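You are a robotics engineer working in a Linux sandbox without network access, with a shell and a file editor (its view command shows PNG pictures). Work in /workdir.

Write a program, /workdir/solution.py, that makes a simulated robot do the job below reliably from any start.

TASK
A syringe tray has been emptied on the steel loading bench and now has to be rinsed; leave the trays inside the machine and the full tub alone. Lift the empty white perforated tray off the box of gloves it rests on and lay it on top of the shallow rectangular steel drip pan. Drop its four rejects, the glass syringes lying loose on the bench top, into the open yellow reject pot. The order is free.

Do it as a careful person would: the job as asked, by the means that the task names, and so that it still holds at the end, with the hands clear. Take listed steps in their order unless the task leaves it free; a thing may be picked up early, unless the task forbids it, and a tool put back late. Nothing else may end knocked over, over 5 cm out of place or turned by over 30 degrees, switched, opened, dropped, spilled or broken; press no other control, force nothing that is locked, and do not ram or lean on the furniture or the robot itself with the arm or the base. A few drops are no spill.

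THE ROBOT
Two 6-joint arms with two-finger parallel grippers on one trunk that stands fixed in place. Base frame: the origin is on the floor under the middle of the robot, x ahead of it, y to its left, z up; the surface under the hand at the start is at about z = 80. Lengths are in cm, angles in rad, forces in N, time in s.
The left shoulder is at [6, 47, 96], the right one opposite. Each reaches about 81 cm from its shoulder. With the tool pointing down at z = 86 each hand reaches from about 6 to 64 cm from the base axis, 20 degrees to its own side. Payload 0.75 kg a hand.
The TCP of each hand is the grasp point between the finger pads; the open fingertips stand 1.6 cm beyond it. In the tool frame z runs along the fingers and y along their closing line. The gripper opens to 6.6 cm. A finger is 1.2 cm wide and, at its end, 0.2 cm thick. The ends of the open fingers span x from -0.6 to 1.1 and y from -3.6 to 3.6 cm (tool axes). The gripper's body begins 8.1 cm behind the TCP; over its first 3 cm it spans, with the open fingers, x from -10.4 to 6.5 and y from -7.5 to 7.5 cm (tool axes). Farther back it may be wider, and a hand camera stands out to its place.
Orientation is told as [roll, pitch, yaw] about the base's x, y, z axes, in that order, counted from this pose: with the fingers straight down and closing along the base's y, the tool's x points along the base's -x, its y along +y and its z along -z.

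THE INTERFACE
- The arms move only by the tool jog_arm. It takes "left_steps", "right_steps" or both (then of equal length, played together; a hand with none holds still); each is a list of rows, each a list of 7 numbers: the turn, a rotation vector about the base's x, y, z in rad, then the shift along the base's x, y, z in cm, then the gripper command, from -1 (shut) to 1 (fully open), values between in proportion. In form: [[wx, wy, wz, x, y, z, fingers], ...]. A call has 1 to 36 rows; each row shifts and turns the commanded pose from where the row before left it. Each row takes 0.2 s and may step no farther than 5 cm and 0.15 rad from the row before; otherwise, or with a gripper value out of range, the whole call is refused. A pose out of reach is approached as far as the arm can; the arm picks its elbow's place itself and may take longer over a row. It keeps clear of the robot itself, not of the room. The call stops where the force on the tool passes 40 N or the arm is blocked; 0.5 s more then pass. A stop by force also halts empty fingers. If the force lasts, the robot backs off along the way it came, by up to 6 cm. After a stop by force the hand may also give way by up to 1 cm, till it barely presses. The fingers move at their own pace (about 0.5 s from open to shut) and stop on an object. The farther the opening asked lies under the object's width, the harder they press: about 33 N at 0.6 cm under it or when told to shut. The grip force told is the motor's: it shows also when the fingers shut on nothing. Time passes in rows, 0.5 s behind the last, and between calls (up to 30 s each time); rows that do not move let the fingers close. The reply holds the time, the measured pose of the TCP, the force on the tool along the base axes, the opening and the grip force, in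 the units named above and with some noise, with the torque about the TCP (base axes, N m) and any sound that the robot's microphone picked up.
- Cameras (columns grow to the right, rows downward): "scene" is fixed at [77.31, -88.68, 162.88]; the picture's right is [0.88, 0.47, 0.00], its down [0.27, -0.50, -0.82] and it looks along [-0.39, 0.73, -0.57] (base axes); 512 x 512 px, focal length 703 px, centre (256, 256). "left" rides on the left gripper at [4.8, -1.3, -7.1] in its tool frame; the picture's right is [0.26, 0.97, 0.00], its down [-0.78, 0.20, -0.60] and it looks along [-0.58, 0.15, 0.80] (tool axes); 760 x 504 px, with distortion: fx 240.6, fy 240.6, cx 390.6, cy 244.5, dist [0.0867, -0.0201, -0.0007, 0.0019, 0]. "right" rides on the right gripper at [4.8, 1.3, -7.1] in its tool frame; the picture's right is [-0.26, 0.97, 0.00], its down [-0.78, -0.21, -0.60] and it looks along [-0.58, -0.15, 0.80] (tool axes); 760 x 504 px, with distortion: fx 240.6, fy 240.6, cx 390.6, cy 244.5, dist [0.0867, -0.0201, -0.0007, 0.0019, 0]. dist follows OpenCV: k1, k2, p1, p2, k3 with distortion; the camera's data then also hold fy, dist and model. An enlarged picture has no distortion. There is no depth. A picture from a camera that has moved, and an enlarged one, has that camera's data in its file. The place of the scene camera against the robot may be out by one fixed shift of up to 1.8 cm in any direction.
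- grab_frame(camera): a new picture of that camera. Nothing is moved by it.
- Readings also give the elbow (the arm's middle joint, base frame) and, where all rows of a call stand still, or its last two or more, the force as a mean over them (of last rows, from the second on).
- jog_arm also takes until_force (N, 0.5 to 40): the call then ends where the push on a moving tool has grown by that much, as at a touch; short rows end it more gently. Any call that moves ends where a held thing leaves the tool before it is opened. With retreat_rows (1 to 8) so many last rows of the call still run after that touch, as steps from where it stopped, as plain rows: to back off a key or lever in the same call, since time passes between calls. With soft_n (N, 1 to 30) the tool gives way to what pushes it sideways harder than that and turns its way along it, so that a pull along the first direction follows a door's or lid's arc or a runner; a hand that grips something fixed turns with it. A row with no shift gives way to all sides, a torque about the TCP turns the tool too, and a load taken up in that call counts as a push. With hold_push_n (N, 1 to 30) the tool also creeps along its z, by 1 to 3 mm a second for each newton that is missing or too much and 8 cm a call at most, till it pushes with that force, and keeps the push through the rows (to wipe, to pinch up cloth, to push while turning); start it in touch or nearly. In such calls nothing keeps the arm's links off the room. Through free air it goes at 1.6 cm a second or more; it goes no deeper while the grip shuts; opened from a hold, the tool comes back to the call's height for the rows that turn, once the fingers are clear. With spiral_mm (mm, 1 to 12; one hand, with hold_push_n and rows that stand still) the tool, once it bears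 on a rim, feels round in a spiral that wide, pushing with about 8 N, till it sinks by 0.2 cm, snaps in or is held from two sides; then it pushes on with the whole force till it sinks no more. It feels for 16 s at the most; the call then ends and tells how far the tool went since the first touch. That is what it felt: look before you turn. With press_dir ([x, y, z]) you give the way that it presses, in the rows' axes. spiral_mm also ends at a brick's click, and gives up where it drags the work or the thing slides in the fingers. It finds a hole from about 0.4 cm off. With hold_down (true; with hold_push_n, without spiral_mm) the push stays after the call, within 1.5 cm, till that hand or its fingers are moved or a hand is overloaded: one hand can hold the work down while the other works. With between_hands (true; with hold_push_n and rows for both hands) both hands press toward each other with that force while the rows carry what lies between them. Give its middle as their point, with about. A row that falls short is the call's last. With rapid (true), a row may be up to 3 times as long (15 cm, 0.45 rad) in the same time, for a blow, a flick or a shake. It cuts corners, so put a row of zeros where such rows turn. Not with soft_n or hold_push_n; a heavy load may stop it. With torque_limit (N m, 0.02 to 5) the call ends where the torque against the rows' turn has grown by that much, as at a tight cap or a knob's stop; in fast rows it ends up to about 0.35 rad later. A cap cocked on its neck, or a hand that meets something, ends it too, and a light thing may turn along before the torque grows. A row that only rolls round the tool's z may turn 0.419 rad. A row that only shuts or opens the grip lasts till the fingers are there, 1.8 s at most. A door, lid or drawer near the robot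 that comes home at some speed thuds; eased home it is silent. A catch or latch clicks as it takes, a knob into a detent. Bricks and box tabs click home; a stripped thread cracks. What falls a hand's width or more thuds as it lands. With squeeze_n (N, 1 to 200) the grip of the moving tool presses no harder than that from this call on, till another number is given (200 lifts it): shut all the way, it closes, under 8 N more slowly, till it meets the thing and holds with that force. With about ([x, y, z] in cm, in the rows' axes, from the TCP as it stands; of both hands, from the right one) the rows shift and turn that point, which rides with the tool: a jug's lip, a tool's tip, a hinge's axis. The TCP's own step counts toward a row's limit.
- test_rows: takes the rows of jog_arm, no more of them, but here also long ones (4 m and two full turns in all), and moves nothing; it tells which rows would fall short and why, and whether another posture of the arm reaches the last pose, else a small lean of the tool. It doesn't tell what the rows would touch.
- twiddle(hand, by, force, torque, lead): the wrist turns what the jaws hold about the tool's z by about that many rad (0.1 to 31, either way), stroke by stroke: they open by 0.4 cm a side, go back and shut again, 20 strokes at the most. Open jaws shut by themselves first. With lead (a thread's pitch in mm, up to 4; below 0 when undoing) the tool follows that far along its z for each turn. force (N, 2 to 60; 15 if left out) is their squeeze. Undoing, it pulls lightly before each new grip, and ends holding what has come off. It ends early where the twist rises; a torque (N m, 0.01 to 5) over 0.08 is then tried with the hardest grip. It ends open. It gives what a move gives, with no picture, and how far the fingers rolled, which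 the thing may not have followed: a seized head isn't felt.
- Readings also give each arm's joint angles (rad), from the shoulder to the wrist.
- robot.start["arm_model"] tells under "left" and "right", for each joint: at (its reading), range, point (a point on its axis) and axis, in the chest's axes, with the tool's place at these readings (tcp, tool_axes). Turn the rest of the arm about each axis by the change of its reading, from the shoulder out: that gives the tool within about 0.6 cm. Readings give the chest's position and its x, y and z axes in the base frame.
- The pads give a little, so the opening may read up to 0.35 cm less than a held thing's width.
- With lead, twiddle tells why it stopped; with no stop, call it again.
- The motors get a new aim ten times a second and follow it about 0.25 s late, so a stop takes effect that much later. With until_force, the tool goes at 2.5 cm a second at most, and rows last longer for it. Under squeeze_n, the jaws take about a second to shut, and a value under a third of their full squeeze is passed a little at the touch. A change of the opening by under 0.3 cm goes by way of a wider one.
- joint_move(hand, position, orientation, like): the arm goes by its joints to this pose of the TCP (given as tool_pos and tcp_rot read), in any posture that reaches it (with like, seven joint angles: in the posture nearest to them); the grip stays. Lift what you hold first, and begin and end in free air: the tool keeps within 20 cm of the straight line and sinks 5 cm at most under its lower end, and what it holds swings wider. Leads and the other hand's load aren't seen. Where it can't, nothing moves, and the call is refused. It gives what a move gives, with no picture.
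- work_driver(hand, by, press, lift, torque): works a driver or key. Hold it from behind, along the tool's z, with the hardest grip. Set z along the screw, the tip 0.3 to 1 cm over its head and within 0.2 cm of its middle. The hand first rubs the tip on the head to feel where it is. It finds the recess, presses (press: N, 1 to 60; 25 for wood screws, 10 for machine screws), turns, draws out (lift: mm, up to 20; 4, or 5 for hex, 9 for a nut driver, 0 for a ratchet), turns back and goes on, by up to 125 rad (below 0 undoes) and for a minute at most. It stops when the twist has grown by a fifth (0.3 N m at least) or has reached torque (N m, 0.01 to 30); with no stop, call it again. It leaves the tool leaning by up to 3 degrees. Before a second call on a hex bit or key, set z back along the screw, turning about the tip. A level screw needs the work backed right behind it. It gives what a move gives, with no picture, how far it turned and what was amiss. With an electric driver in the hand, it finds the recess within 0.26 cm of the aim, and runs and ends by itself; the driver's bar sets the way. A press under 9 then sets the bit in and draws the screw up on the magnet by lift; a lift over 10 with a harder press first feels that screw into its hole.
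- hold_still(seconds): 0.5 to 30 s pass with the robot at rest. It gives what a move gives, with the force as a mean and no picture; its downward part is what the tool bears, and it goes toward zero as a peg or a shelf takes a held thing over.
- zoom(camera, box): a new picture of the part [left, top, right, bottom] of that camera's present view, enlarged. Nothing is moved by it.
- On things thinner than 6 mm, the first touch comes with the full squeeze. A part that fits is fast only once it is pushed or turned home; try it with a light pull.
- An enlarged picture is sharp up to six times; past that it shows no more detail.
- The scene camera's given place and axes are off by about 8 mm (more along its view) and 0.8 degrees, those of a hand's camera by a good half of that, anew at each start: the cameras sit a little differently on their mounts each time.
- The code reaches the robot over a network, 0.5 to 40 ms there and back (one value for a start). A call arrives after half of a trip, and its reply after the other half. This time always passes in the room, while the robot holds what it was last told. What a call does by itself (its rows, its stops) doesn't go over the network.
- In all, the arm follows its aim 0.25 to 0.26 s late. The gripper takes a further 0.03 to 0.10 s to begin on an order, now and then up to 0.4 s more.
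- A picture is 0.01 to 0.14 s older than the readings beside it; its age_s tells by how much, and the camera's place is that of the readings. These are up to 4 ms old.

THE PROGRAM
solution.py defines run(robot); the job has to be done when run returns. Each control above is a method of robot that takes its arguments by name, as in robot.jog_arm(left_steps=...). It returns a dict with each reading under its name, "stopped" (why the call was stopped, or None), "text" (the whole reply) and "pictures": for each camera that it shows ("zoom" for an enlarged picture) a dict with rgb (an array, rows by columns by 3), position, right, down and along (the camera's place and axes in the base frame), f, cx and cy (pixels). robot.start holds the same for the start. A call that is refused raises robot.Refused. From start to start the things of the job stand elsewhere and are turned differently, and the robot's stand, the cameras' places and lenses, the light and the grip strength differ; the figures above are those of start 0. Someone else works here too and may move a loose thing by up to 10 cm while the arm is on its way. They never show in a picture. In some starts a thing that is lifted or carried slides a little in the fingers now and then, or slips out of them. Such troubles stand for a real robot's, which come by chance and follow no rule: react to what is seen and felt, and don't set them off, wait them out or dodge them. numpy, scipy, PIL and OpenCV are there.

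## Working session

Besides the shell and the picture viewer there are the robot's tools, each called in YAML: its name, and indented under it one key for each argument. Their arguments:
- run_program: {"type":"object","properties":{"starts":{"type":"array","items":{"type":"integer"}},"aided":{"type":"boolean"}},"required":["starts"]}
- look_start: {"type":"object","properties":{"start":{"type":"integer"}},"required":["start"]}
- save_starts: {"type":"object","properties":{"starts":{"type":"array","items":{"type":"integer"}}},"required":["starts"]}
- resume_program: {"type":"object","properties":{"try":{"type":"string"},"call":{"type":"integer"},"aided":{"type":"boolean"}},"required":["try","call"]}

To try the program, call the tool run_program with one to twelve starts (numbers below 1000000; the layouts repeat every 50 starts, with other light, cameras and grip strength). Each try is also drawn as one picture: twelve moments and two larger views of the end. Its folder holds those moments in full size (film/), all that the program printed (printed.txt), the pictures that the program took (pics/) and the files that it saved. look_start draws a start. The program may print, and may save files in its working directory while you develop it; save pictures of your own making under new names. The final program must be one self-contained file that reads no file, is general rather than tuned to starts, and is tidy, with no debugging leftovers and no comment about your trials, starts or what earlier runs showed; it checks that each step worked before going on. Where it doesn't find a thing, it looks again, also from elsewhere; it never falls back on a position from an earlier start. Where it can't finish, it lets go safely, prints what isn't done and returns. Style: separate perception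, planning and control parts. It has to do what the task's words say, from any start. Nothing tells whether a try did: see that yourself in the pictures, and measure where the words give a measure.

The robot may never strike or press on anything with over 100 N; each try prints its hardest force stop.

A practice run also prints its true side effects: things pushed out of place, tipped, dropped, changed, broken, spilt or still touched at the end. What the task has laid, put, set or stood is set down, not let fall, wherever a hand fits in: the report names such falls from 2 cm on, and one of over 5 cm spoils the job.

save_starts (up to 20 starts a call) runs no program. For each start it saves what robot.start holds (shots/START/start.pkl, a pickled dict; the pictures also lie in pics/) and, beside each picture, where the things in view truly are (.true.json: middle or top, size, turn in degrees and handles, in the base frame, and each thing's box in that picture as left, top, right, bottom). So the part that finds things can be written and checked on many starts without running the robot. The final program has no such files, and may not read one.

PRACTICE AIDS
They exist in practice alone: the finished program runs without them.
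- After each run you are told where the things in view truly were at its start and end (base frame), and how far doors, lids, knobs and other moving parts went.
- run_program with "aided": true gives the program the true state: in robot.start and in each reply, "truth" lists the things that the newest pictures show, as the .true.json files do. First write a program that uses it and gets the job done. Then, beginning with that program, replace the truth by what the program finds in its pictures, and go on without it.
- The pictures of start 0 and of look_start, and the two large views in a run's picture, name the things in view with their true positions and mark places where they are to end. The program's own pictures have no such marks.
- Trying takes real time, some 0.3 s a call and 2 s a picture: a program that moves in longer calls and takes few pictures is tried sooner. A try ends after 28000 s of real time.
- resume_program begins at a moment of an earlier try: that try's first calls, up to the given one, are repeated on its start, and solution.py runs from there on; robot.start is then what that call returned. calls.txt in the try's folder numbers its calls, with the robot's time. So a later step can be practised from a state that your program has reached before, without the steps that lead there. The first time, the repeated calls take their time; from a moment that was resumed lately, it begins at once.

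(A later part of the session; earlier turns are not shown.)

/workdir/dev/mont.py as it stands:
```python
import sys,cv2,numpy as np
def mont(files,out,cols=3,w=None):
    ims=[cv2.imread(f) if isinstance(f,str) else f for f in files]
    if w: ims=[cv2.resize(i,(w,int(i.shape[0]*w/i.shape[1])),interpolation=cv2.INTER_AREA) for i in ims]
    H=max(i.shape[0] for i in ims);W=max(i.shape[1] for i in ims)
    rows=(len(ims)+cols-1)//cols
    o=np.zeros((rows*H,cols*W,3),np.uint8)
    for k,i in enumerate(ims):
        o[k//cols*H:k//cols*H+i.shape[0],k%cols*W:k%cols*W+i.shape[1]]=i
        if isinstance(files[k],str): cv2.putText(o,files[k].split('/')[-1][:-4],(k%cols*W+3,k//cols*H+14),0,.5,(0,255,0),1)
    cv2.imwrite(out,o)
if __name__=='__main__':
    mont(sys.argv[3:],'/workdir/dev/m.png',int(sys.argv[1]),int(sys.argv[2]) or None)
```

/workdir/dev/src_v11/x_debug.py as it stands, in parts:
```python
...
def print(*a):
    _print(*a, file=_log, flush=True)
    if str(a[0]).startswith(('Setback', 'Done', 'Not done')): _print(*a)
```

View /workdir/runs/028_start3015/film.png

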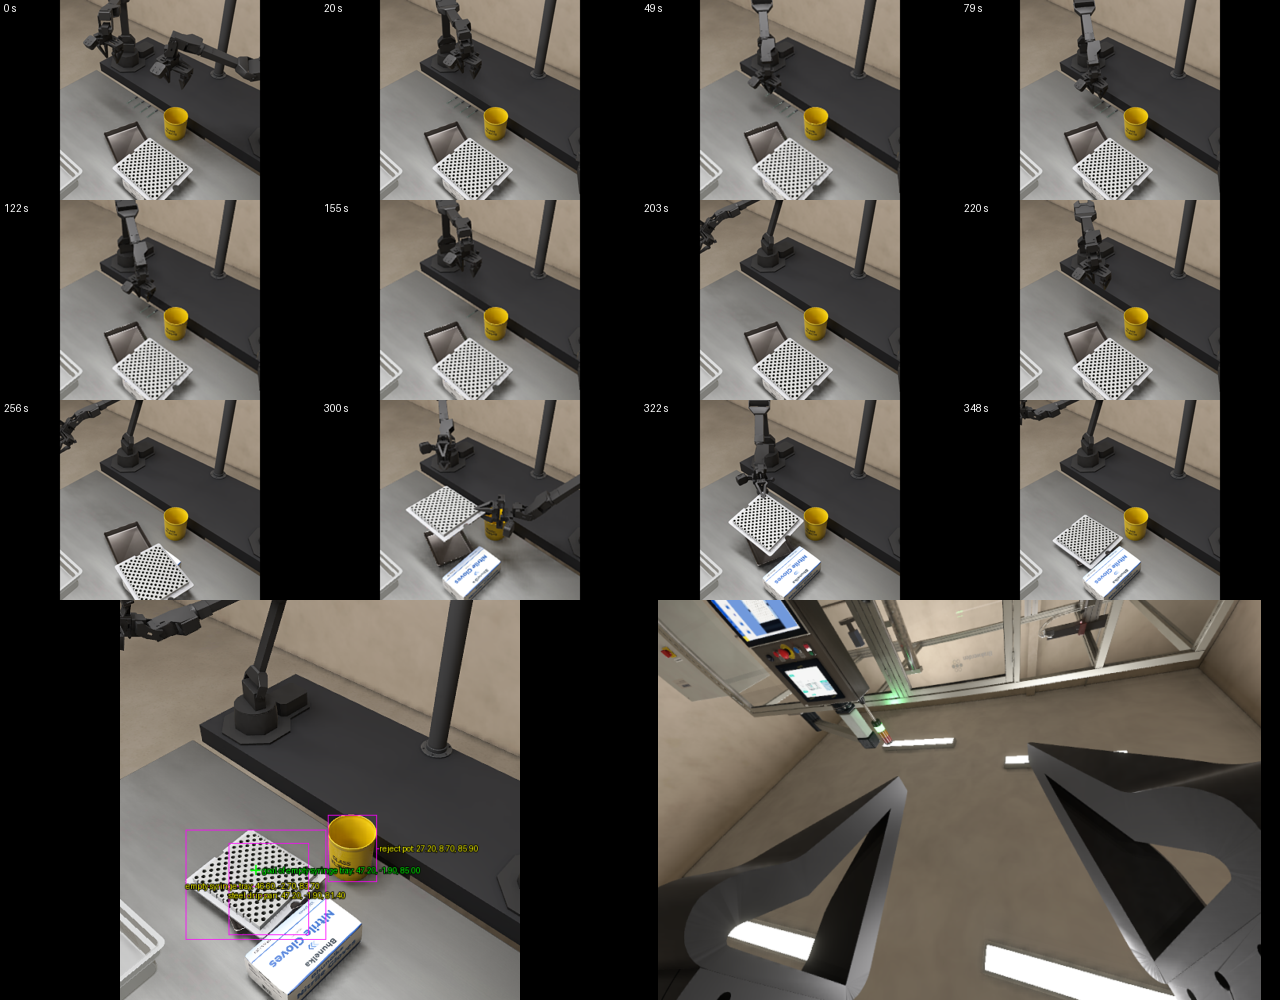

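```bash
cd /workdir; sed -n 120,200p runs/028_start3015/calls.txt | cut -c1-170; ls runs/028_start3015/film; sed -n 1030,1120p solution.py
```

```text
120 203.6 s zoom
121 204.1 s grab_frame
122 206.0 s grab_frame
123 213.5 s jog_arm
124 213.5 s grab_frame
125 213.6 s grab_frame
126 217.2 s jog_arm
127 217.2 s grab_frame
128 217.3 s grab_frame
129 219.6 s grab_frame
130 222.8 s joint_move
131 230.5 s jog_arm
132 230.5 s zoom
133 231.0 s grab_frame
134 231.1 s grab_frame
135 233.6 s jog_arm
136 235.2 s jog_arm
137 236.7 s jog_arm
138 238.5 s jog_arm
139 238.5 s zoom
140 241.1 s jog_arm
141 246.1 s jog_arm
142 255.2 s jog_arm
143 255.2 s grab_frame
144 255.9 s zoom
145 256.3 s grab_frame
146 258.4 s grab_frame
147 268.0 s jog_arm
148 269.0 s jog_arm
149 269.0 s zoom
150 269.5 s grab_frame
151 269.6 s grab_frame
152 272.2 s jog_arm
153 273.8 s jog_arm
154 275.3 s jog_arm
155 277.1 s jog_arm
156 277.1 s zoom
157 278.8 s jog_arm
158 279.9 s jog_arm
159 281.5 s jog_arm
160 281.5 s zoom
161 285.1 s jog_arm
162 285.1 s zoom
163 287.4 s jog_arm
164 287.4 s zoom
165 291.8 s jog_arm
166 291.8 s zoom
167 294.1 s joint_move
168 300.4 s jog_arm
169 300.5 s zoom
170 301.0 s grab_frame
171 301.1 s grab_frame
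172 303.6 s jog_arm
173 305.2 s jog_arm
174 306.7 s jog_arm
175 308.4 s jog_arm
176 308.5 s zoom
177 310.6 s jog_arm
178 312.6 s jog_arm
179 318.9 s jog_arm
180 318.9 s zoom
181 321.2 s jog_arm
182 321.3 s zoom
183 321.6 s grab_frame
184 321.7 s grab_frame
185 323.7 s jog_arm
186 323.8 s zoom
187 325.8 s jog_arm
188 325.9 s zoom
189 327.3 s jog_arm
190 327.3 s zoom
191 329.7 s jog_arm
192 331.6 s jog_arm
193 333.6 s jog_arm
194 335.1 s jog_arm
195 335.1 s zoom
196 339.1 s jog_arm
197 340.6 s jog_arm
198 347.5 s jog_arm
199 347.5 s grab_frame
200 348.1 s zoom
00_0s.png
01_20s.png
02_49s.png
03_79s.png
04_122s.png
05_155s.png
06_203s.png
07_220s.png
08_256s.png
09_300s.png
10_322s.png
11_348s.png
    def joints(self):
        return np.array(self.readings[f"{self.side}_joint angles"])[Kinematics.JOINTS]

    @property
    def width(self):
        return self.readings[f"{self.side}_gripper_width"]

    @property
    def gripping(self):
        return self.opening == 0

    def forget_error(self):
        self.error = np.zeros(3), np.zeros(3)

    def learn_pose(self, true_pose):
        self.error = pose_gap(self.read_pose, true_pose)

    def as_read(self, pose):
        return nudged(pose, -self.error[0], -self.error[1])

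    def look(self):
        camera = Camera(self.robot.grab_frame(camera=self.side)["pictures"][self.side])
        camera.pose = self.pose @ inverse(self.read_pose) @ camera.pose
        return camera

    def jog(self, moves, **options):
        """Plays (rotation, shift, opening) rows; raises a Setback where the arm is stopped or falls short."""
        for first in range(0, len(moves), 36):
            batch = moves[first:first + 36]
            rows = [[*map(float, rotation), *map(float, shift), float(2 * opening / FULL_OPENING - 1)]
                    for rotation, shift, opening in batch]
            reply = self.robot.jog_arm(**{f"{self.side}_steps": rows}, **options)
            self.readings.update(reply)
            self.opening = batch[-1][2]
            if reply["stopped"] or "out of reach" in reply["text"]:
                raise Setback(f"the {self.side} arm was held up: {reply['stopped'] or 'out of reach'}")

    def follow(self, poses, pace=2.0, openings=None, **options):
        """Moves through poses in straight lines, at about `pace` cm a row."""
        moves, last = [], self.pose
        for pose, opening in zip(poses, [self.opening] * len(poses) if openings is None else openings):
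            shift, rotation = pose_gap(last, pose)
            count = int(max(length(shift), 30 * length(rotation)) / pace) + 1
            moves += [(rotation / count, shift / count, opening)] * count
            last = pose
        self.jog(moves + [(np.zeros(3), np.zeros(3), moves[-1][2])], **options)

    def settle(self, pose, tolerance=0.25, pace=1.5):
        """Moves to a pose and takes up what the soft joints leave over."""
        for _ in range(4):
            shift, rotation = pose_gap(self.pose, pose)
            if length(shift) < tolerance and length(rotation) < 0.12 * tolerance:
                break
            self.follow([pose], pace)

    def grip(self, opening, rows=3, **options):
        self.jog([(np.zeros(3), np.zeros(3), opening)] * rows, **options)

    def rise_to(self, height):
        """Raises the arm at the shoulder until the tool is at a height."""
        joints, poses = self.joints, []
        while self.kinematics.pose(joints)[2, 3] < height and len(poses) < 15:
            joints = joints - 0.04 * np.eye(6)[1]
            poses.append(nudged(self.kinematics.pose(joints), *self.error))
        if poses:
            self.follow(poses, 2.5)

    def travel_to(self, goal, layout, names, load=None, pace=4.0):
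        """Moves by the joints to a posture, over the named things."""
        points = finger_points(self.opening) if load is None else np.vstack([finger_points(self.opening), load])
        route = plan_route(self.kinematics, layout, self.joints, goal, points, names) or [goal]
        self.follow([nudged(self.kinematics.pose(joints), *self.error) for joints in route], pace)

    def travel(self, pose, layout, names, load=None, pace=4.0):
        """Moves to a pose over the named things, keeping the way that the wrist is bent."""
        goal = self.kinematics.solve(self.as_read(pose), self.joints, -0.1)
        if goal is None:
            raise Setback(f"the {self.side} arm cannot reach {np.round(pose[:3, 3])}")
        self.travel_to(goal, layout, names, load, pace)

    def park(self, layout, wrist=None):
        """Moves out to the arm's own side; there the wrist is bent over the other way if that is asked for."""
        self.forget_error()
        bent = WRIST_DOWN if self.joints[4] > 0 else WRIST_UP
        if np.abs(PARKED + 0.5 * bent - self.joints).max() > 0.2:
            self.travel_to(PARKED + 0.5 * bent, layout, ALL_THINGS)
        if wrist is not None and wrist[4] * self.joints[4] < 0:
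            goal, like = PARKED + 0.5 * wrist, np.zeros(7)
            like[Kinematics.JOINTS] = goal
            pose = self.kinematics.pose(goal)
            angles = Rotation.from_matrix(pose[:3, :3] @ TOOL_DOWN).as_euler("xyz")
```

```bash
cd /workdir; sed -n 1120,1684p solution.py
```

```text
            angles = Rotation.from_matrix(pose[:3, :3] @ TOOL_DOWN).as_euler("xyz")
            self.readings.update(self.robot.joint_move(hand=self.side, position=pose[:3, 3].tolist(),
                                                       orientation=angles.tolist(), like=like.tolist()))


class Workplace:
    """The arms, the fixed camera and what is known of the things on the bench."""

    def __init__(self, robot):
        self.robot = robot
        readings = dict(robot.start)
        self.arms = {side: Arm(robot, side, readings) for side in ("right", "left")}
        self.layout = Layout()
        self.scene = Camera(robot.start["pictures"]["scene"])
        self.scene_fix = np.eye(4)

    def other(self, arm):
        return self.arms["left" if arm.side == "right" else "right"]

    def park_free_arms(self):
        for arm in self.arms.values():
            if not arm.gripping:
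                arm.park(self.layout)

    def overview(self, centre=None, radius=0):
        """A picture from the fixed camera, whole or enlarged around a point."""
        if centre is None:
            camera = Camera(self.robot.grab_frame(camera="scene")["pictures"]["scene"])
        else:
            seen_at = transform(inverse(self.scene_fix), centre)
            half = radius * self.scene.focal[0] / length(seen_at - self.scene.pose[:3, 3])
            half = int(min(half, self.scene.size.min() / 2 - 1))
            col, row = np.clip(self.scene.project(seen_at), half, self.scene.size - 1 - half).astype(int).tolist()
            box = [col - half, row - half, col + half, row + half]
            camera = Camera(self.robot.zoom(camera="scene", box=box)["pictures"]["zoom"])
        camera.pose = self.scene_fix @ camera.pose
        return camera

    def unobstructed(self, camera):
        """A picture without what the tray and the arms hide; a hand's own arm is behind its camera."""
        arms = [arm for arm in self.arms.values() if length(arm.pose[:3, 3] - camera.pose[:3, 3]) > 12]
        covers = [arm_balls(arm.kinematics, arm.joints, arm.error[0]) for arm in arms]
        return camera.behind(np.vstack([tray_balls(self.layout.tray), *covers]))

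    def hand_views(self):
        """Pictures of the bench from one place after another, by each hand that is free, with that arm."""
        for arm in self.arms.values():
            if arm.gripping:
                continue
            if not self.other(arm).gripping:
                self.other(arm).park(self.layout)
            if arm.joints[4] < 0:
                arm.park(self.layout, WRIST_DOWN)
            for pose in lookouts(arm.side):
                arm.forget_error()
                arm.opening = FULL_OPENING
                if self.attempt(arm.travel, pose, self.layout, ALL_THINGS):
                    yield arm, self.look_by_pot(arm)

    def look_by_pot(self, arm):
        """A picture from a hand; if the pot is in it, its place puts the camera and the arm's pose right."""
        camera = arm.look()
        self.pot_has_moved()
        pot = find_pot(camera, 1.0)
        known = self.layout.pot
        if pot is not None and known is not None and length(pot[:2, 3] - known[:2, 3]) < FRAME_DOUBT:
            offset = (known - pot)[:3, 3] * [1, 1, 0]
            camera.pose = shifted(camera.pose, offset)
            arm.learn_pose(shifted(arm.pose, offset))
        return camera

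    def search(self, name, finder):
        """What a finder sees in the fixed camera, there with the arms out of the way, or else from the hands."""
        def cameras():
            yield self.overview()
            self.park_free_arms()
            yield self.overview()
            yield from (camera for _, camera in self.hand_views())

        for camera in cameras():
            found = finder(camera)
            if found is not None:
                return found
        raise Setback(f"the {name} is nowhere to be seen")

    def find_tray(self):
        """Finds the resting tray, and tells whether the fixed camera has it in view."""
        tray = self.search("tray", find_resting_tray)
        closer = find_tray(self.overview(tray[:3, 3], 18), tray)
        self.layout.tray = tray if closer is None else closer
        return closer is not None

    def find_pan(self):
        self.layout.pan = self.search("pan", lambda camera: find_pan(self.unobstructed(camera)))

    def find_pot(self):
        self.layout.pot = self.search("pot", lambda camera: find_pot(camera, float(camera.dist.any())))

    def pot_has_moved(self):
        """Follows the pot in the fixed camera."""
        pot, before = find_pot(self.overview()), self.layout.pot
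        if pot is None or (before is not None and length(pot[:3, 3] - before[:3, 3]) < 1.5):
            return False
        self.layout.pot = pot
        return True

    def survey_tray(self):
        """Finds the tray on its box; that it lies level at a known height puts the fixed camera right."""
        in_fixed_camera = self.find_tray()
        seen = self.layout.tray
        level = make_pose(np.r_[seen[:2, 3], BENCH_Z + BOX_HEIGHT + TRAY_HEIGHT], levelling(seen[:3, 2]) @ seen[:3, :3])
        if in_fixed_camera:
            self.scene_fix = level @ inverse(seen) @ self.scene_fix
        self.layout.tray, self.layout.box = level, shifted(level, -TRAY_HEIGHT * UP)

    def attempt(self, step, *args, **options):
        """Runs a step and tells whether it worked out, and if not, why."""
        try:
            step(*args, **options)
        except (Setback, self.robot.Refused) as setback:
            print(f"Setback: {setback}")
            return False
        return True


class SyringeJob:
    """Brings the loose syringes from the bench into the reject pot."""

    def __init__(self, place):
        self.place, self.layout = place, place.layout
        self.done = 0
        self.bench_clear = False
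        self.failures = []
        self.holder = self.held = self.pickup = None
        self.errors_at_pot = {side: np.zeros(3) for side in place.arms}

    @property
    def finished(self):
        return self.bench_clear and self.done >= REJECTS

    def run(self):
        """Works until no loose syringe is to be seen, or too many steps have failed."""
        self.bench_clear, self.failures = False, []
        for _ in range(5 * REJECTS):
            if not self.place.attempt(self.next_step):
                self.place.attempt(self.back_off)
            if self.bench_clear:
                break
        for _ in range(3):
            if self.holder is not None:
                self.place.attempt(self.put_down)

    def next_step(self):
        """Brings one syringe into the pot, or nearer to it."""
        if self.layout.pot is None:
            self.place.find_pot()
        if self.holder is None:
            syringes = self.survey()
            if not syringes:
                self.bench_clear = True
                return
            relay = self.take_one(syringes)
            if relay is not None:
                self.put_down(relay)
                return
        self.drop()

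    def back_off(self):
        for arm in self.place.arms.values():
            arm.rise_to(BENCH_Z + POT_HEIGHT + 6)

    def failed_styles(self, syringe):
        return [style for spot, style in self.failures if length(syringe[:3, 3] - spot) < 2.5]

    def survey(self):
        """The loose syringes in the first view that shows any; one view will do when all are accounted for."""
        for arm, camera in itertools.islice(self.place.hand_views(), 1 if self.done >= REJECTS else None):
            syringes = [syringe for syringe in find_syringes(camera, arm.pose[:2, 3] + [4, 0], (16, 22))
                        if self.layout.lies_open(syringe[:3, 3], camera.pose[:3, 3])
                        and len(self.failed_styles(syringe)) < 4]
            if syringes:
                return syringes
        return []

    def drop_plan(self, arm, held):
        """An arm's way into the pot, allowing for the error that it was last found to have there."""
        layout = copy.copy(self.layout)
        layout.pot = shifted(layout.pot, -self.errors_at_pot[arm.side])
        return plan_drop(arm.kinematics, layout, held)

    def choose(self, syringes):
        """The arm, syringe, style and opening to go on with, and a shift to the other arm if the pot is too far."""
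        def reaches_pot(arm, syringe, style):
            return self.drop_plan(arm, inverse(syringe_grasp(syringe, style)) @ syringe) is not None

        options = []
        for arm in self.place.arms.values():
            for syringe in syringes:
                others, failed = [other for other in syringes if other is not syringe], self.failed_styles(syringe)
                grasp = plan_syringe_grasp(arm.kinematics, self.layout, syringe, others, failed=failed)
                if grasp is not None:
                    options.append((grasp[0], arm, syringe, *grasp[1:], others))
            options.sort(key=lambda option: option[0])
            for cost, taker, syringe, style, opening, _ in options:
                if cost < 3 and reaches_pot(taker, syringe, style):
                    return taker, syringe, style, opening, None
        for _, arm, syringe, style, opening, others in options:
            if reaches_pot(arm, syringe, style):
                return arm, syringe, style, opening, None
            relay = plan_relay(arm.kinematics, self.place.other(arm).kinematics, self.layout, syringe, style, others)
            if relay is not None:
                return arm, syringe, style, opening, relay
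        self.failures += [(syringe[:3, 3], GRASP_STYLES[0]) for syringe in syringes] * 2
        raise Setback("no arm can get at the syringes in view")

    def take_one(self, syringes):
        """Picks up a syringe; returns the shift by which it is to be moved for the other arm, if any."""
        arm, syringe, style, opening, relay = self.choose(syringes)
        self.failures.append((syringe[:3, 3], style))
        self.place.other(arm).park(self.layout)
        if arm.joints[4] < 0:
            arm.park(self.layout, WRIST_DOWN)
        arm.opening = HOVER_OPENING
        arm.travel(backed(syringe_grasp(syringe, style), HOVER), self.layout, ALL_THINGS)
        if self.place.pot_has_moved():
            raise Setback("the pot has been moved")
        for height, reach in ((2.0, 4.0), (0.8, 1.5)):
            syringe = track_syringe(arm.look(), syringe, reach)
            if syringe is None:
                raise Setback("the syringe is not where it was seen")
            arm.opening = opening
            arm.settle(backed(syringe_grasp(syringe, style), height), 0.3)
        arm.grip(opening, 9, hold_push_n=3)
        arm.grip(1.6, 4, hold_push_n=3)
        arm.grip(0, 6, squeeze_n=15)
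        if not EMPTY_WIDTH < arm.width < BARREL_WIDTH + 0.35:
            arm.grip(DROP_OPENING)
            raise Setback("the fingers have not closed on the syringe's barrel")
        self.holder, self.pickup = arm, (arm.pose, arm.error)
        self.held = inverse(syringe_grasp(syringe, style)) @ syringe
        arm.follow([backed(arm.pose, HOVER)], 1.5)
        self.check_hold()
        self.failures.pop()
        return relay

    def check_hold(self):
        if self.holder.width < EMPTY_WIDTH:
            arm, self.holder = self.holder, None
            arm.grip(DROP_OPENING)
            raise Setback("there is no syringe between the fingers")

    def put_down(self, shift=np.zeros(3)):
        """Lays the held syringe on the bench, where it was picked up or at a shift from there."""
        arm = self.holder
        rest, arm.error = shifted(self.pickup[0], shift), self.pickup[1]
        arm.travel(backed(rest, HOVER), self.layout, ALL_THINGS, transform(self.held, SYRINGE_BODY), 2.5)
        self.check_hold()
        arm.settle(backed(rest, 1.0), 0.3)
        arm.grip(0, 9, hold_push_n=2)
        arm.grip(DROP_OPENING, 4)
        self.holder = None
        arm.follow([backed(arm.pose, HOVER)], 1.5)

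    def aim_at_pot(self, arm):
        """Corrects the arm's pose by the pot as its camera sees it; False if it does not see it."""
        pot = find_pot(arm.look(), 1.0)
        if self.place.pot_has_moved():
            raise Setback("the pot has been moved")
        if pot is not None and length(pot[:3, 3] - self.layout.pot[:3, 3]) > FRAME_DOUBT:
            self.layout.pot = flat_pose(pot[:2, 3], BENCH_Z + POT_HEIGHT)
            raise Setback("the pot is not where it was seen")
        if pot is not None:
            arm.learn_pose(shifted(arm.pose, (self.layout.pot - pot)[:3, 3]))
            self.errors_at_pot[arm.side] = arm.error[0]
        return pot is not None

    def drop(self):
        """Carries the held syringe over the pot and lets go of it there."""
        arm = self.holder
        self.check_hold()
        arm.error = self.errors_at_pot[arm.side], np.zeros(3)
        plan = self.drop_plan(arm, self.held)
        if plan is None:
            self.put_down()
            raise Setback(f"the pot is out of the {arm.side} arm's reach")
        view, above, release = drop_poses(self.layout.pot, self.held, plan[1])
        arm.rise_to(BENCH_Z + POT_HEIGHT + 5)
        arm.travel(view, self.layout, ALL_THINGS, transform(self.held, SYRINGE_BODY), 3)
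        self.check_hold()
        if not self.aim_at_pot(arm):
            arm.follow([backed(view, 5)])
            if not self.aim_at_pot(arm):
                self.put_down()
                self.place.find_pot()
                raise Setback(f"the {arm.side} hand's camera does not see the pot")
        if arm.kinematics.trace([arm.as_read(above), arm.as_read(release)], arm.joints, -0.03) is None:
            raise Setback(f"the pot is farther from the {arm.side} arm than it seemed")
        arm.settle(above, 0.4)
        self.aim_at_pot(arm)
        self.check_hold()
        arm.settle(release, 0.4)
        if not self.place.attempt(arm.grip, DROP_OPENING, 4) and arm.width < BARREL_WIDTH + 0.35:
            arm.grip(0)
            raise Setback("the fingers have not opened")
        self.holder = None
        self.done += 1
        arm.follow([above, view], 2.5)


class TrayJob:
    """Brings the tray from its box onto the drip pan."""

    def __init__(self, place):
        self.place, self.layout = place, place.layout
        self.holder = None
        self.lifted = self.finished = False
        self.tries = {"left": 0, "right": 0}
        self.finger_gap = FINGER_GAP

    def run(self):
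        """Works until the tray is seen on the pan, or too many steps have failed."""
        for _ in range(7):
            if self.place.attempt(self.next_step):
                self.finished = True
                return
        for _ in range(3):
            if self.holder is not None:
                self.place.attempt(self.put_back)

    def next_step(self):
        """Carries on from wherever the tray is, until it lies on the pan."""
        if self.holder is None:
            self.place.park_free_arms()
            self.place.find_tray()
            if self.lies_on_pan():
                return
            self.pick()
        self.track()
        plans = {side: plan_laying(arm.kinematics, self.layout, side, self.finger_gap)
                 for side, arm in self.place.arms.items()}
        costs = {side: plan[0] + (side != self.holder.side) for side, plan in plans.items() if plan}
        if not costs:
            raise Setback("no arm can reach the pan with the tray")
        side = min(costs, key=costs.get)
        if side != self.holder.side:
            self.hand_over()
        self.lay(plans[side][1])
        self.place.find_tray()
        if not self.lies_on_pan():
            raise Setback("the tray does not lie well on the pan")

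    def lies_on_pan(self):
        tray, pan = self.layout.tray, self.layout.pan
        return pan is not None and length(tray[:2, 3] - pan[:2, 3]) < 3.5 and rests_at(tray, pan[2, 3])

    def sight(self, guess):
        """The tray as the fixed camera sees it near a guess (None if it does not), and the picture."""
        camera = self.place.overview(guess[:3, 3], 20)
        tray = find_tray(camera, guess)
        return tray, camera

    def track(self):
        """Corrects the holding arm's pose by where the tray is seen; tells whether it slides out of the fingers."""
        arm = self.holder
        if arm.width < EMPTY_WIDTH:
            self.holder = None
            arm.grip(FULL_OPENING)
            raise Setback("the tray is not between the fingers")
        seen, camera = self.sight(held_tray(arm.pose, arm.side))
        offset = None
        if seen is not None:
            arm.learn_pose(tray_grasp(seen, arm.side))
            offset = find_fingertip(camera, seen, arm.pose)
        self.layout.tray = held_tray(arm.pose, arm.side)
        return offset is not None and offset @ arm.pose[:3, 2] < -0.9

    def approach(self, arm, view, before, around):
        """Brings open fingers around the tray's corner, after a look at it with the hand's camera."""
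        tray = self.layout.tray
        arm.park(self.layout, WRIST_UP)
        arm.opening = FULL_OPENING
        for higher in (0, 2.5):
            arm.travel(shifted(view, higher * UP), self.layout, ALL_THINGS)
            now, _ = self.sight(tray)
            if self.place.pot_has_moved() or (now is not None and length(now[:3, 3] - tray[:3, 3]) > 1.5):
                raise Setback("things have been moved")
            seen = find_tray(arm.look(), tray)
            if seen is not None and length(seen[:3, 3] - tray[:3, 3]) < FRAME_DOUBT + 2:
                arm.learn_pose(tray @ inverse(seen) @ arm.pose)
                break
        else:
            raise Setback(f"the {arm.side} hand's camera does not see the tray")
        arm.settle(before, 0.4)
        try:
            arm.follow([nudged(before, 0.6 * pose_gap(before, around)[0], np.zeros(3))], 1.2)
            arm.settle(around, 0.3, 1)
        except Setback:
            arm.follow([before], 1.5)
            raise

    def squeeze(self, arm, deeper=0.0):
        """Pinches the tray's corner, and takes hold anew if the upper fingertip is seen too far in or out."""
        for tries_left in (3, 2, 1, 0):
            start = arm.pose
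            arm.grip(0, 4, squeeze_n=200)
            if arm.width < 0.6 * TRAY_HEIGHT:
                break
            tray, camera = self.sight(self.layout.tray)
            if tray is None:
                return
            aim = tray_grasp(tray, arm.side, back=-deeper)
            offset = find_fingertip(camera, tray, aim)
            offset = -1.2 * aim[:3, 2] if offset is None else offset
            depth = offset @ aim[:3, 2]
            if (-0.45 < depth < 0.6 and length(offset) < 1.0) or (depth > -0.7 and not tries_left):
                return
            if tries_left:
                arm.grip(FULL_OPENING)
                arm.settle(shifted(start, -offset), 0.2, 1)
        arm.grip(FULL_OPENING)
        arm.follow([backed(arm.pose, 8)], 1.5)
        raise Setback("the fingers have no good hold on the tray")

    def pitch(self, arm, start, end, openings):
        """Turns the hand about the tray's corner while the grip goes from one opening to another."""
        shift, rotation = pose_gap(start, end)
        for shares in np.arange(1, 10).reshape(3, 3) / 9:
            arm.follow([nudged(start, share * shift, share * rotation) for share in shares], 0.6,
                       np.interp(shares, (0, 1), openings))

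    def pick(self):
        """Takes the resting tray by a corner and lifts it."""
        tray = self.layout.tray
        if self.layout.box is None or (not self.lifted and rests_at(tray, BENCH_Z + BOX_HEIGHT)):
            self.layout.box = shifted(tray, -TRAY_HEIGHT * UP)
        if self.layout.pan is None or length(tray[:2, 3] - self.layout.pan[:2, 3]) > 16:
            self.place.find_pan()
        self.place.pot_has_moved()
        plan = plan_tray_pick({side: arm.kinematics for side, arm in self.place.arms.items()}, self.layout, self.tries)
        if plan is None:
            raise Setback("the arms cannot get at both the tray and the pan")
        side, tray, poses, scoop = plan
        self.tries[side] += 1
        arm, self.layout.tray = self.place.arms[side], tray
        self.approach(arm, *poses)
        if scoop:
            self.pitch(arm, poses[2], laying_poses(self.layout.pan, side, tray)[0], (FULL_OPENING, TRAY_HEIGHT))
        # The fingers settle flat on the tray as it comes off, which draws the upper one back a little.
        self.squeeze(arm, 0.35)
        self.holder, self.lifted = arm, True
        level = flat_pose(tray[:2, 3], tray[2, 3], azimuth_of(tray[:3, 0]))
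        arm.follow([shifted(arm.pose, 4 * UP), *[tray_grasp(shifted(level, up * UP), side) for up in (9, 12)]], 1.2)
        if self.track():
            self.put_back()
            raise Setback("the tray slides in the fingers")
        arm.settle(tray_grasp(shifted(level, (HANDOVER_Z - level[2, 3]) * UP), side), 1)

    def carry(self, tray):
        """Brings the held tray to a pose."""
        arm = self.holder
        load = transform(held_tray(np.eye(4), arm.side), TRAY_BODY)
        arm.travel(tray_grasp(tray, arm.side), self.layout, BESIDE_TRAY, load, 2.5)
        self.track()

    def hand_over(self):
        """Passes the tray to the other hand, which takes the other near corner."""
        giver, taker = self.holder, self.place.other(self.holder)
        giver.follow([tray_grasp(flat_pose(HANDOVER_XY, HANDOVER_Z), giver.side)], 2)
        self.track()
        self.approach(taker, *pinch_poses(self.layout.tray, taker.side, 0))
        self.squeeze(taker)
        self.holder = taker
        giver.grip(FULL_OPENING, 4)
        giver.follow([backed(giver.pose, 8)], 1.5)
        giver.park(self.layout)
        self.track()

    def pan_has_moved(self):
        """Looks for the pan under the held tray; unless it shows in its place, looks again with the tray aside."""
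        before, over_pan = self.layout.pan, self.layout.tray
        camera = self.place.overview()
        if pan_shows(self.place.unobstructed(camera), before):
            return False
        for aside in aside_poses(self.holder.kinematics, self.holder.side, before, camera)[:6:2]:
            self.carry(aside)
            pan = find_pan(self.place.unobstructed(self.place.overview()))
            if pan is not None:
                self.layout.pan = pan
                break
        else:
            if sum(self.tries.values()) < 2:
                self.put_back()
                raise Setback("the pan cannot be seen with the tray in hand")
        if length(self.layout.pan[:3, 3] - before[:3, 3]) > 0.8:
            return True
        self.carry(over_pan)
        return False

    def lay(self, rest):
        """Lowers the tray onto the pan, lets its near edge down and draws the fingers out along the bench."""
        arm = self.holder
        touch, release, clear = laying_poses(self.layout.pan, arm.side, rest)
        self.carry(held_tray(shifted(touch, 11 * UP), arm.side))
        if self.pan_has_moved() or self.place.pot_has_moved():
            raise Setback("things have been moved")
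        for height in (4, 1.5, 0.2):
            arm.follow([shifted(touch, height * UP)], 1)
            self.track()
        on_bench = dict(hold_push_n=2, press_dir=(-UP).tolist())
        try:
            self.pitch(arm, touch, release, (TRAY_HEIGHT, FULL_OPENING))
            arm.grip(FULL_OPENING, 5, **on_bench)
            seen, _ = self.sight(rest)
            if seen is not None and not rests_at(seen, self.layout.pan[2, 3]):
                raise Setback("the tray does not come to rest on the pan")
        except Setback:
            self.finger_gap += 0.8
            self.place.attempt(self.pitch, arm, arm.pose, touch, (min(arm.width, FULL_OPENING), TRAY_HEIGHT))
            arm.grip(0, 4, squeeze_n=200)
            if arm.width > 0.6 * TRAY_HEIGHT and not self.track():
                arm.follow([shifted(touch, 11 * UP)], 1.2)
                raise
            self.place.attempt(self.pitch, arm, arm.pose, release, (TRAY_HEIGHT, FULL_OPENING))
        self.holder, self.layout.tray = None, rest
        clear = shifted(arm.pose, clear[:3, 3] - release[:3, 3])
        if not self.place.attempt(arm.follow, [clear], 0.6, **on_bench):
            arm.follow([shifted(clear, 0.3 * UP)], 1)
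        arm.follow([shifted(arm.pose, 7 * UP)], 2)
        arm.park(self.layout)

    def put_back(self):
        """Sets the held tray down on its box again, with a hand that has room there."""
        home = shifted(self.layout.box, TRAY_HEIGHT * UP)
        at_home = Layout(home, self.layout.box, self.layout.pan, self.layout.pot)
        if plan_pinch(self.holder.kinematics, at_home, self.holder.side) is None:
            self.hand_over()
        arm = self.holder
        plan = plan_pinch(arm.kinematics, at_home, arm.side)
        if plan is None:
            raise Setback("there is no room to put the tray back")
        _, home, (_, before, around), _ = plan
        self.carry(shifted(home, 10 * UP))
        arm.follow([shifted(around, 6 * UP), shifted(around, 0.5 * UP)], 1)
        self.holder, self.layout.tray = None, home
        arm.grip(FULL_OPENING, 4)
        arm.follow([before], 1.5)


def run(robot):
    """The syringes go first, as the laid tray may overhang them."""
    place = Workplace(robot)
    for step in (place.survey_tray, place.find_pot, place.find_pan):
        place.attempt(step)
    syringes, tray = SyringeJob(place), TrayJob(place)
    syringes.run()
    tray.run()
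    if not syringes.finished and tray.holder is None:
        syringes.run()
    place.attempt(place.park_free_arms)
    if not syringes.finished:
        print(f"Not done: only {syringes.done} of the {REJECTS} syringes are known to be in the pot.")
    if not tray.finished:
        print("Not done: the tray does not lie on the drip pan.")
    if syringes.finished and tray.finished:
        print("Done.")
```

```bash
cd /workdir; ls runs/028_start3015/ runs/028_start3015/pics | tail -80 | tr '\n' ' '
```

```text
137_scene.json 137_scene.png 139_scene.json 139_scene.png 140_zoom.json 140_zoom.png 141_scene.json 141_scene.png 142_scene.json 142_scene.png 144_right.json 144_right.png 145_scene.json 145_scene.png 147_right.json 147_right.png 148_scene.json 148_scene.png 149_scene.json 149_scene.png 152_zoom.json 152_zoom.png 153_scene.json 153_scene.png 154_left.json 154_left.png 159_zoom.json 159_zoom.png 164_scene.json 164_scene.png 165_zoom.json 165_zoom.png 166_scene.json 166_scene.png 167_scene.json 167_scene.png 170_zoom.json 170_zoom.png 171_scene.json 171_scene.png 172_left.json 172_left.png 177_zoom.json 177_zoom.png 181_zoom.json 181_zoom.png 184_zoom.json 184_zoom.png 186_zoom.json 186_zoom.png 188_zoom.json 188_zoom.png 192_zoom.json 192_zoom.png 193_scene.json 193_scene.png 194_right.json 194_right.png 199_zoom.json 199_zoom.png 204_zoom.json 204_zoom.png 206_zoom.json 206_zoom.png 207_scene.json 207_scene.png 208_scene.json 208_scene.png 210_zoom.json 210_zoom.png 212_zoom.json 212_zoom.png 214_zoom.json 214_zoom.png 219_zoom.json 219_zoom.png 224_scene.json 224_scene.png 225_zoom.json 225_zoom.png 
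```

```bash
cd /workdir/dev; P=../runs/028_start3015/pics; python3 mont.py 4 400 $P/152_zoom.png $P/154_left.png $P/159_zoom.png $P/164_scene.png $P/165_zoom.png $P/170_zoom.png $P/177_zoom.png $P/181_zoom.png; ls ../runs/028_start3015
```

```text
calls.txt
film
film.png
pics
printed.txt
solution.py
```

View /workdir/dev/m.png

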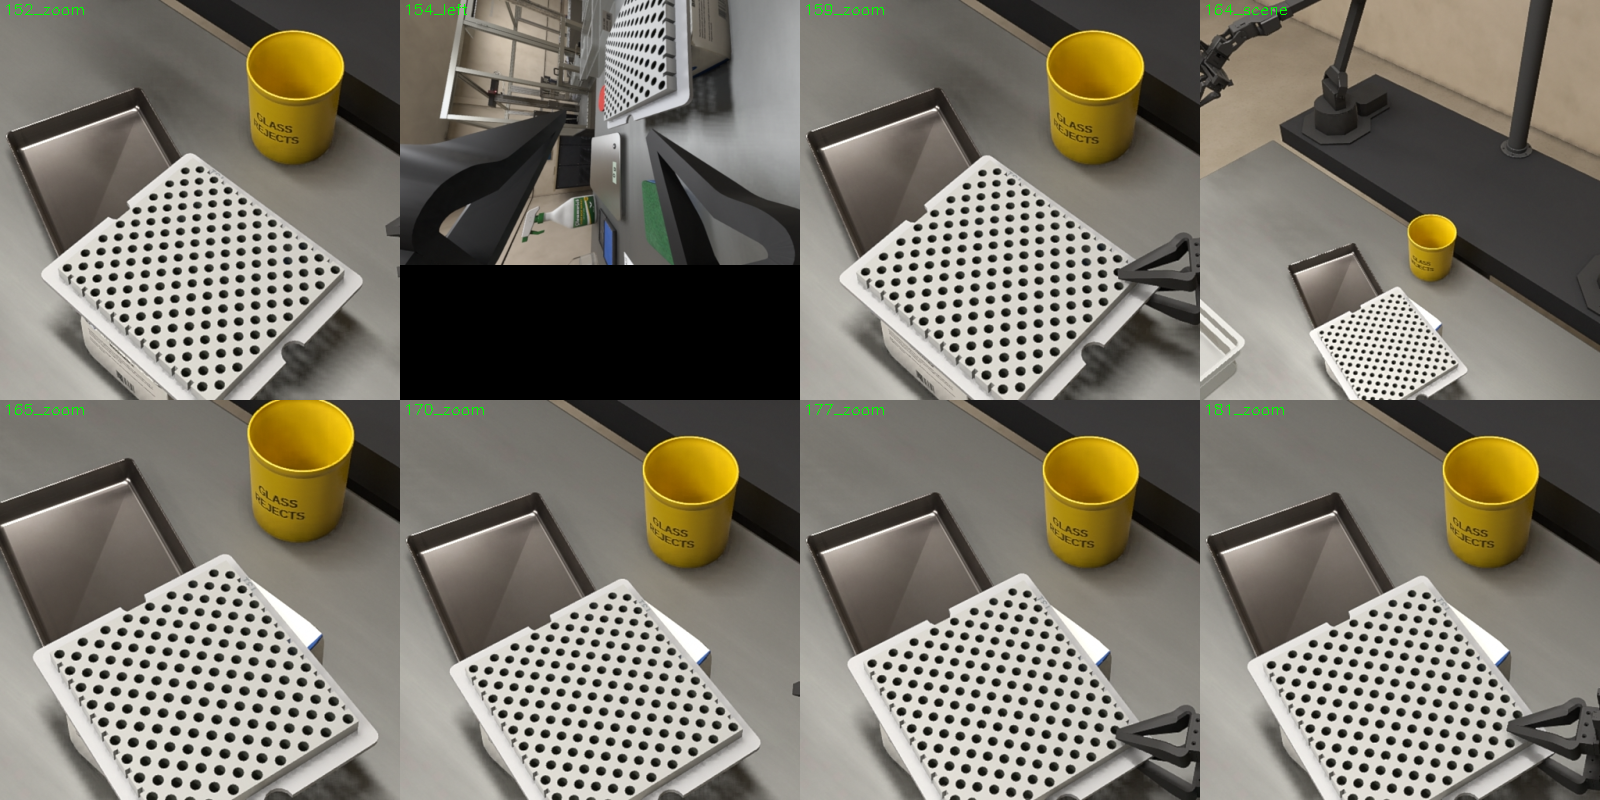

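```bash
cd /workdir; cat > solution.py <<'E'
def run(robot):
    print(robot.start["text"][:2500])
E
```

```text
(no output)
```

resume_program:
  try: "028_start3015"
  call: 141

```text
start 3015: the program ran to its end; ended at 244 s after 0 calls; force stops 0; side effects: none; picture: runs/029_start3015/film.png
truly, at the start (base frame, cm): empty syringe tray middle [52.0, 18.0, 87.5], turned -90.0 degrees; steel drip pan middle [47.2, -1.9, 81.4], turned 69.0 degrees; sound sample syringe middle [25.9, -8.0, 80.5], turned -90.0 degrees; reject pot middle [27.2, 8.6, 85.9], turned 103.0 degrees; sound sample syringe middle [25.9, -13.0, 80.5], turned -90.0 degrees; sound sample syringe middle [25.9, -18.0, 80.5], turned -90.0 degrees; cracked sample syringe middle [25.9, -23.0, 80.5], turned -90.0 degrees; tip cap middle [22.5, -23.0, 80.4], turned -90.0 degrees; tip cap middle [22.5, -18.0, 80.4], turned -90.0 degrees; tip cap middle [22.5, -13.0, 80.4], turned -90.0 degrees; tip cap middle [22.5, -8.0, 80.4], turned -90.0 degrees; box of nitrile gloves middle [52.0, 18.0, 83.3], turned 0.0 degrees
truly, at the end (base frame, cm): empty syringe tray middle [52.3, 17.9, 87.5], turned -89.0 degrees; steel drip pan middle [47.2, -1.9, 81.4], turned 69.0 degrees; sound sample syringe middle [29.4, 8.5, 81.4], turned -13.0 degrees; reject pot middle [27.2, 8.7, 85.9], turned 103.0 degrees; sound sample syringe middle [27.6, 9.5, 81.7], turned -20.0 degrees; sound sample syringe middle [27.7, 9.2, 80.9], turned -21.0 degrees; cracked sample syringe middle [28.5, 8.4, 80.9], turned 153.0 degrees; box of nitrile gloves middle [52.0, 18.0, 83.3], turned 0.0 degrees; sponge middle [51.0, 45.0, 81.6]; tare button middle [69.4, 34.2, 81.9], slid to -0.0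 (shut 0.0, open 0.2); tip cap middle [28.6, 5.2, 80.8], turned -13.0 degrees; tip cap middle [26.4, 6.3, 81.5], turned -20.0 degrees; tip cap middle [26.5, 6.1, 80.8], turned -21.0 degrees; felt marker middle [76.5, 16.6, 80.8], turned 8.0 degrees; magnifying glass middle [51.5, 64.5, 80.9], turned -85.0 degrees; marker cap middle [77.2, 11.3, 80.8], turned 8.0 degrees
truly, parts that move: left bench drawer slides from 0 (shut) to 340 (open) mm: 0 at the start, 0 to 0 on the way, 0 at the end; tare button slides from 0 (shut) to 2 (open) mm: -0 at the start, -0 to -0 on the way, -0 at the end
clock: 244.2
left_tool_pos: [42.9, 27.82, 88.79]
left_tcp_rot: [-1.442, -0.054, 0.688]
left_wrist_force: [-1.1, -0.5, 3.0]
left_ft_torque: [0.18, 0.16, 0.04]
left_gripper_width: 6.58
left_grasp_force: 0.0
left_joint angles: [0.162, 0.438, 0.0, 2.487, -0.745, -1.281, 1.663]
left_elbow: [23.84, 44.26, 120.93]
right_tool_pos: [42.68, -58.04, 105.61]
right_tcp_rot: [0.016, -0.815, -0.296]
right_wrist_force: [14.0, -2.4, 3.4]
right_ft_torque: [0.09, 0.39, 0.02]
right_gripper_width: 6.57
right_grasp_force: 0.1
right_joint angles: [-0.304, -0.375, 0.0, 2.175, 0.042, 0.529, -0.042]
right_elbow: [0.83, -45.27, 126.24]
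right joints allow a turn about the tool's z of: [2.967, -2.967]
chest position: [-0.0, -0.0, 96.0]
chest axes: [[1.0, 0.0, 0.0], [0.0, 1.0, 0.0], [0.0, 0.0, 1.0]]
```

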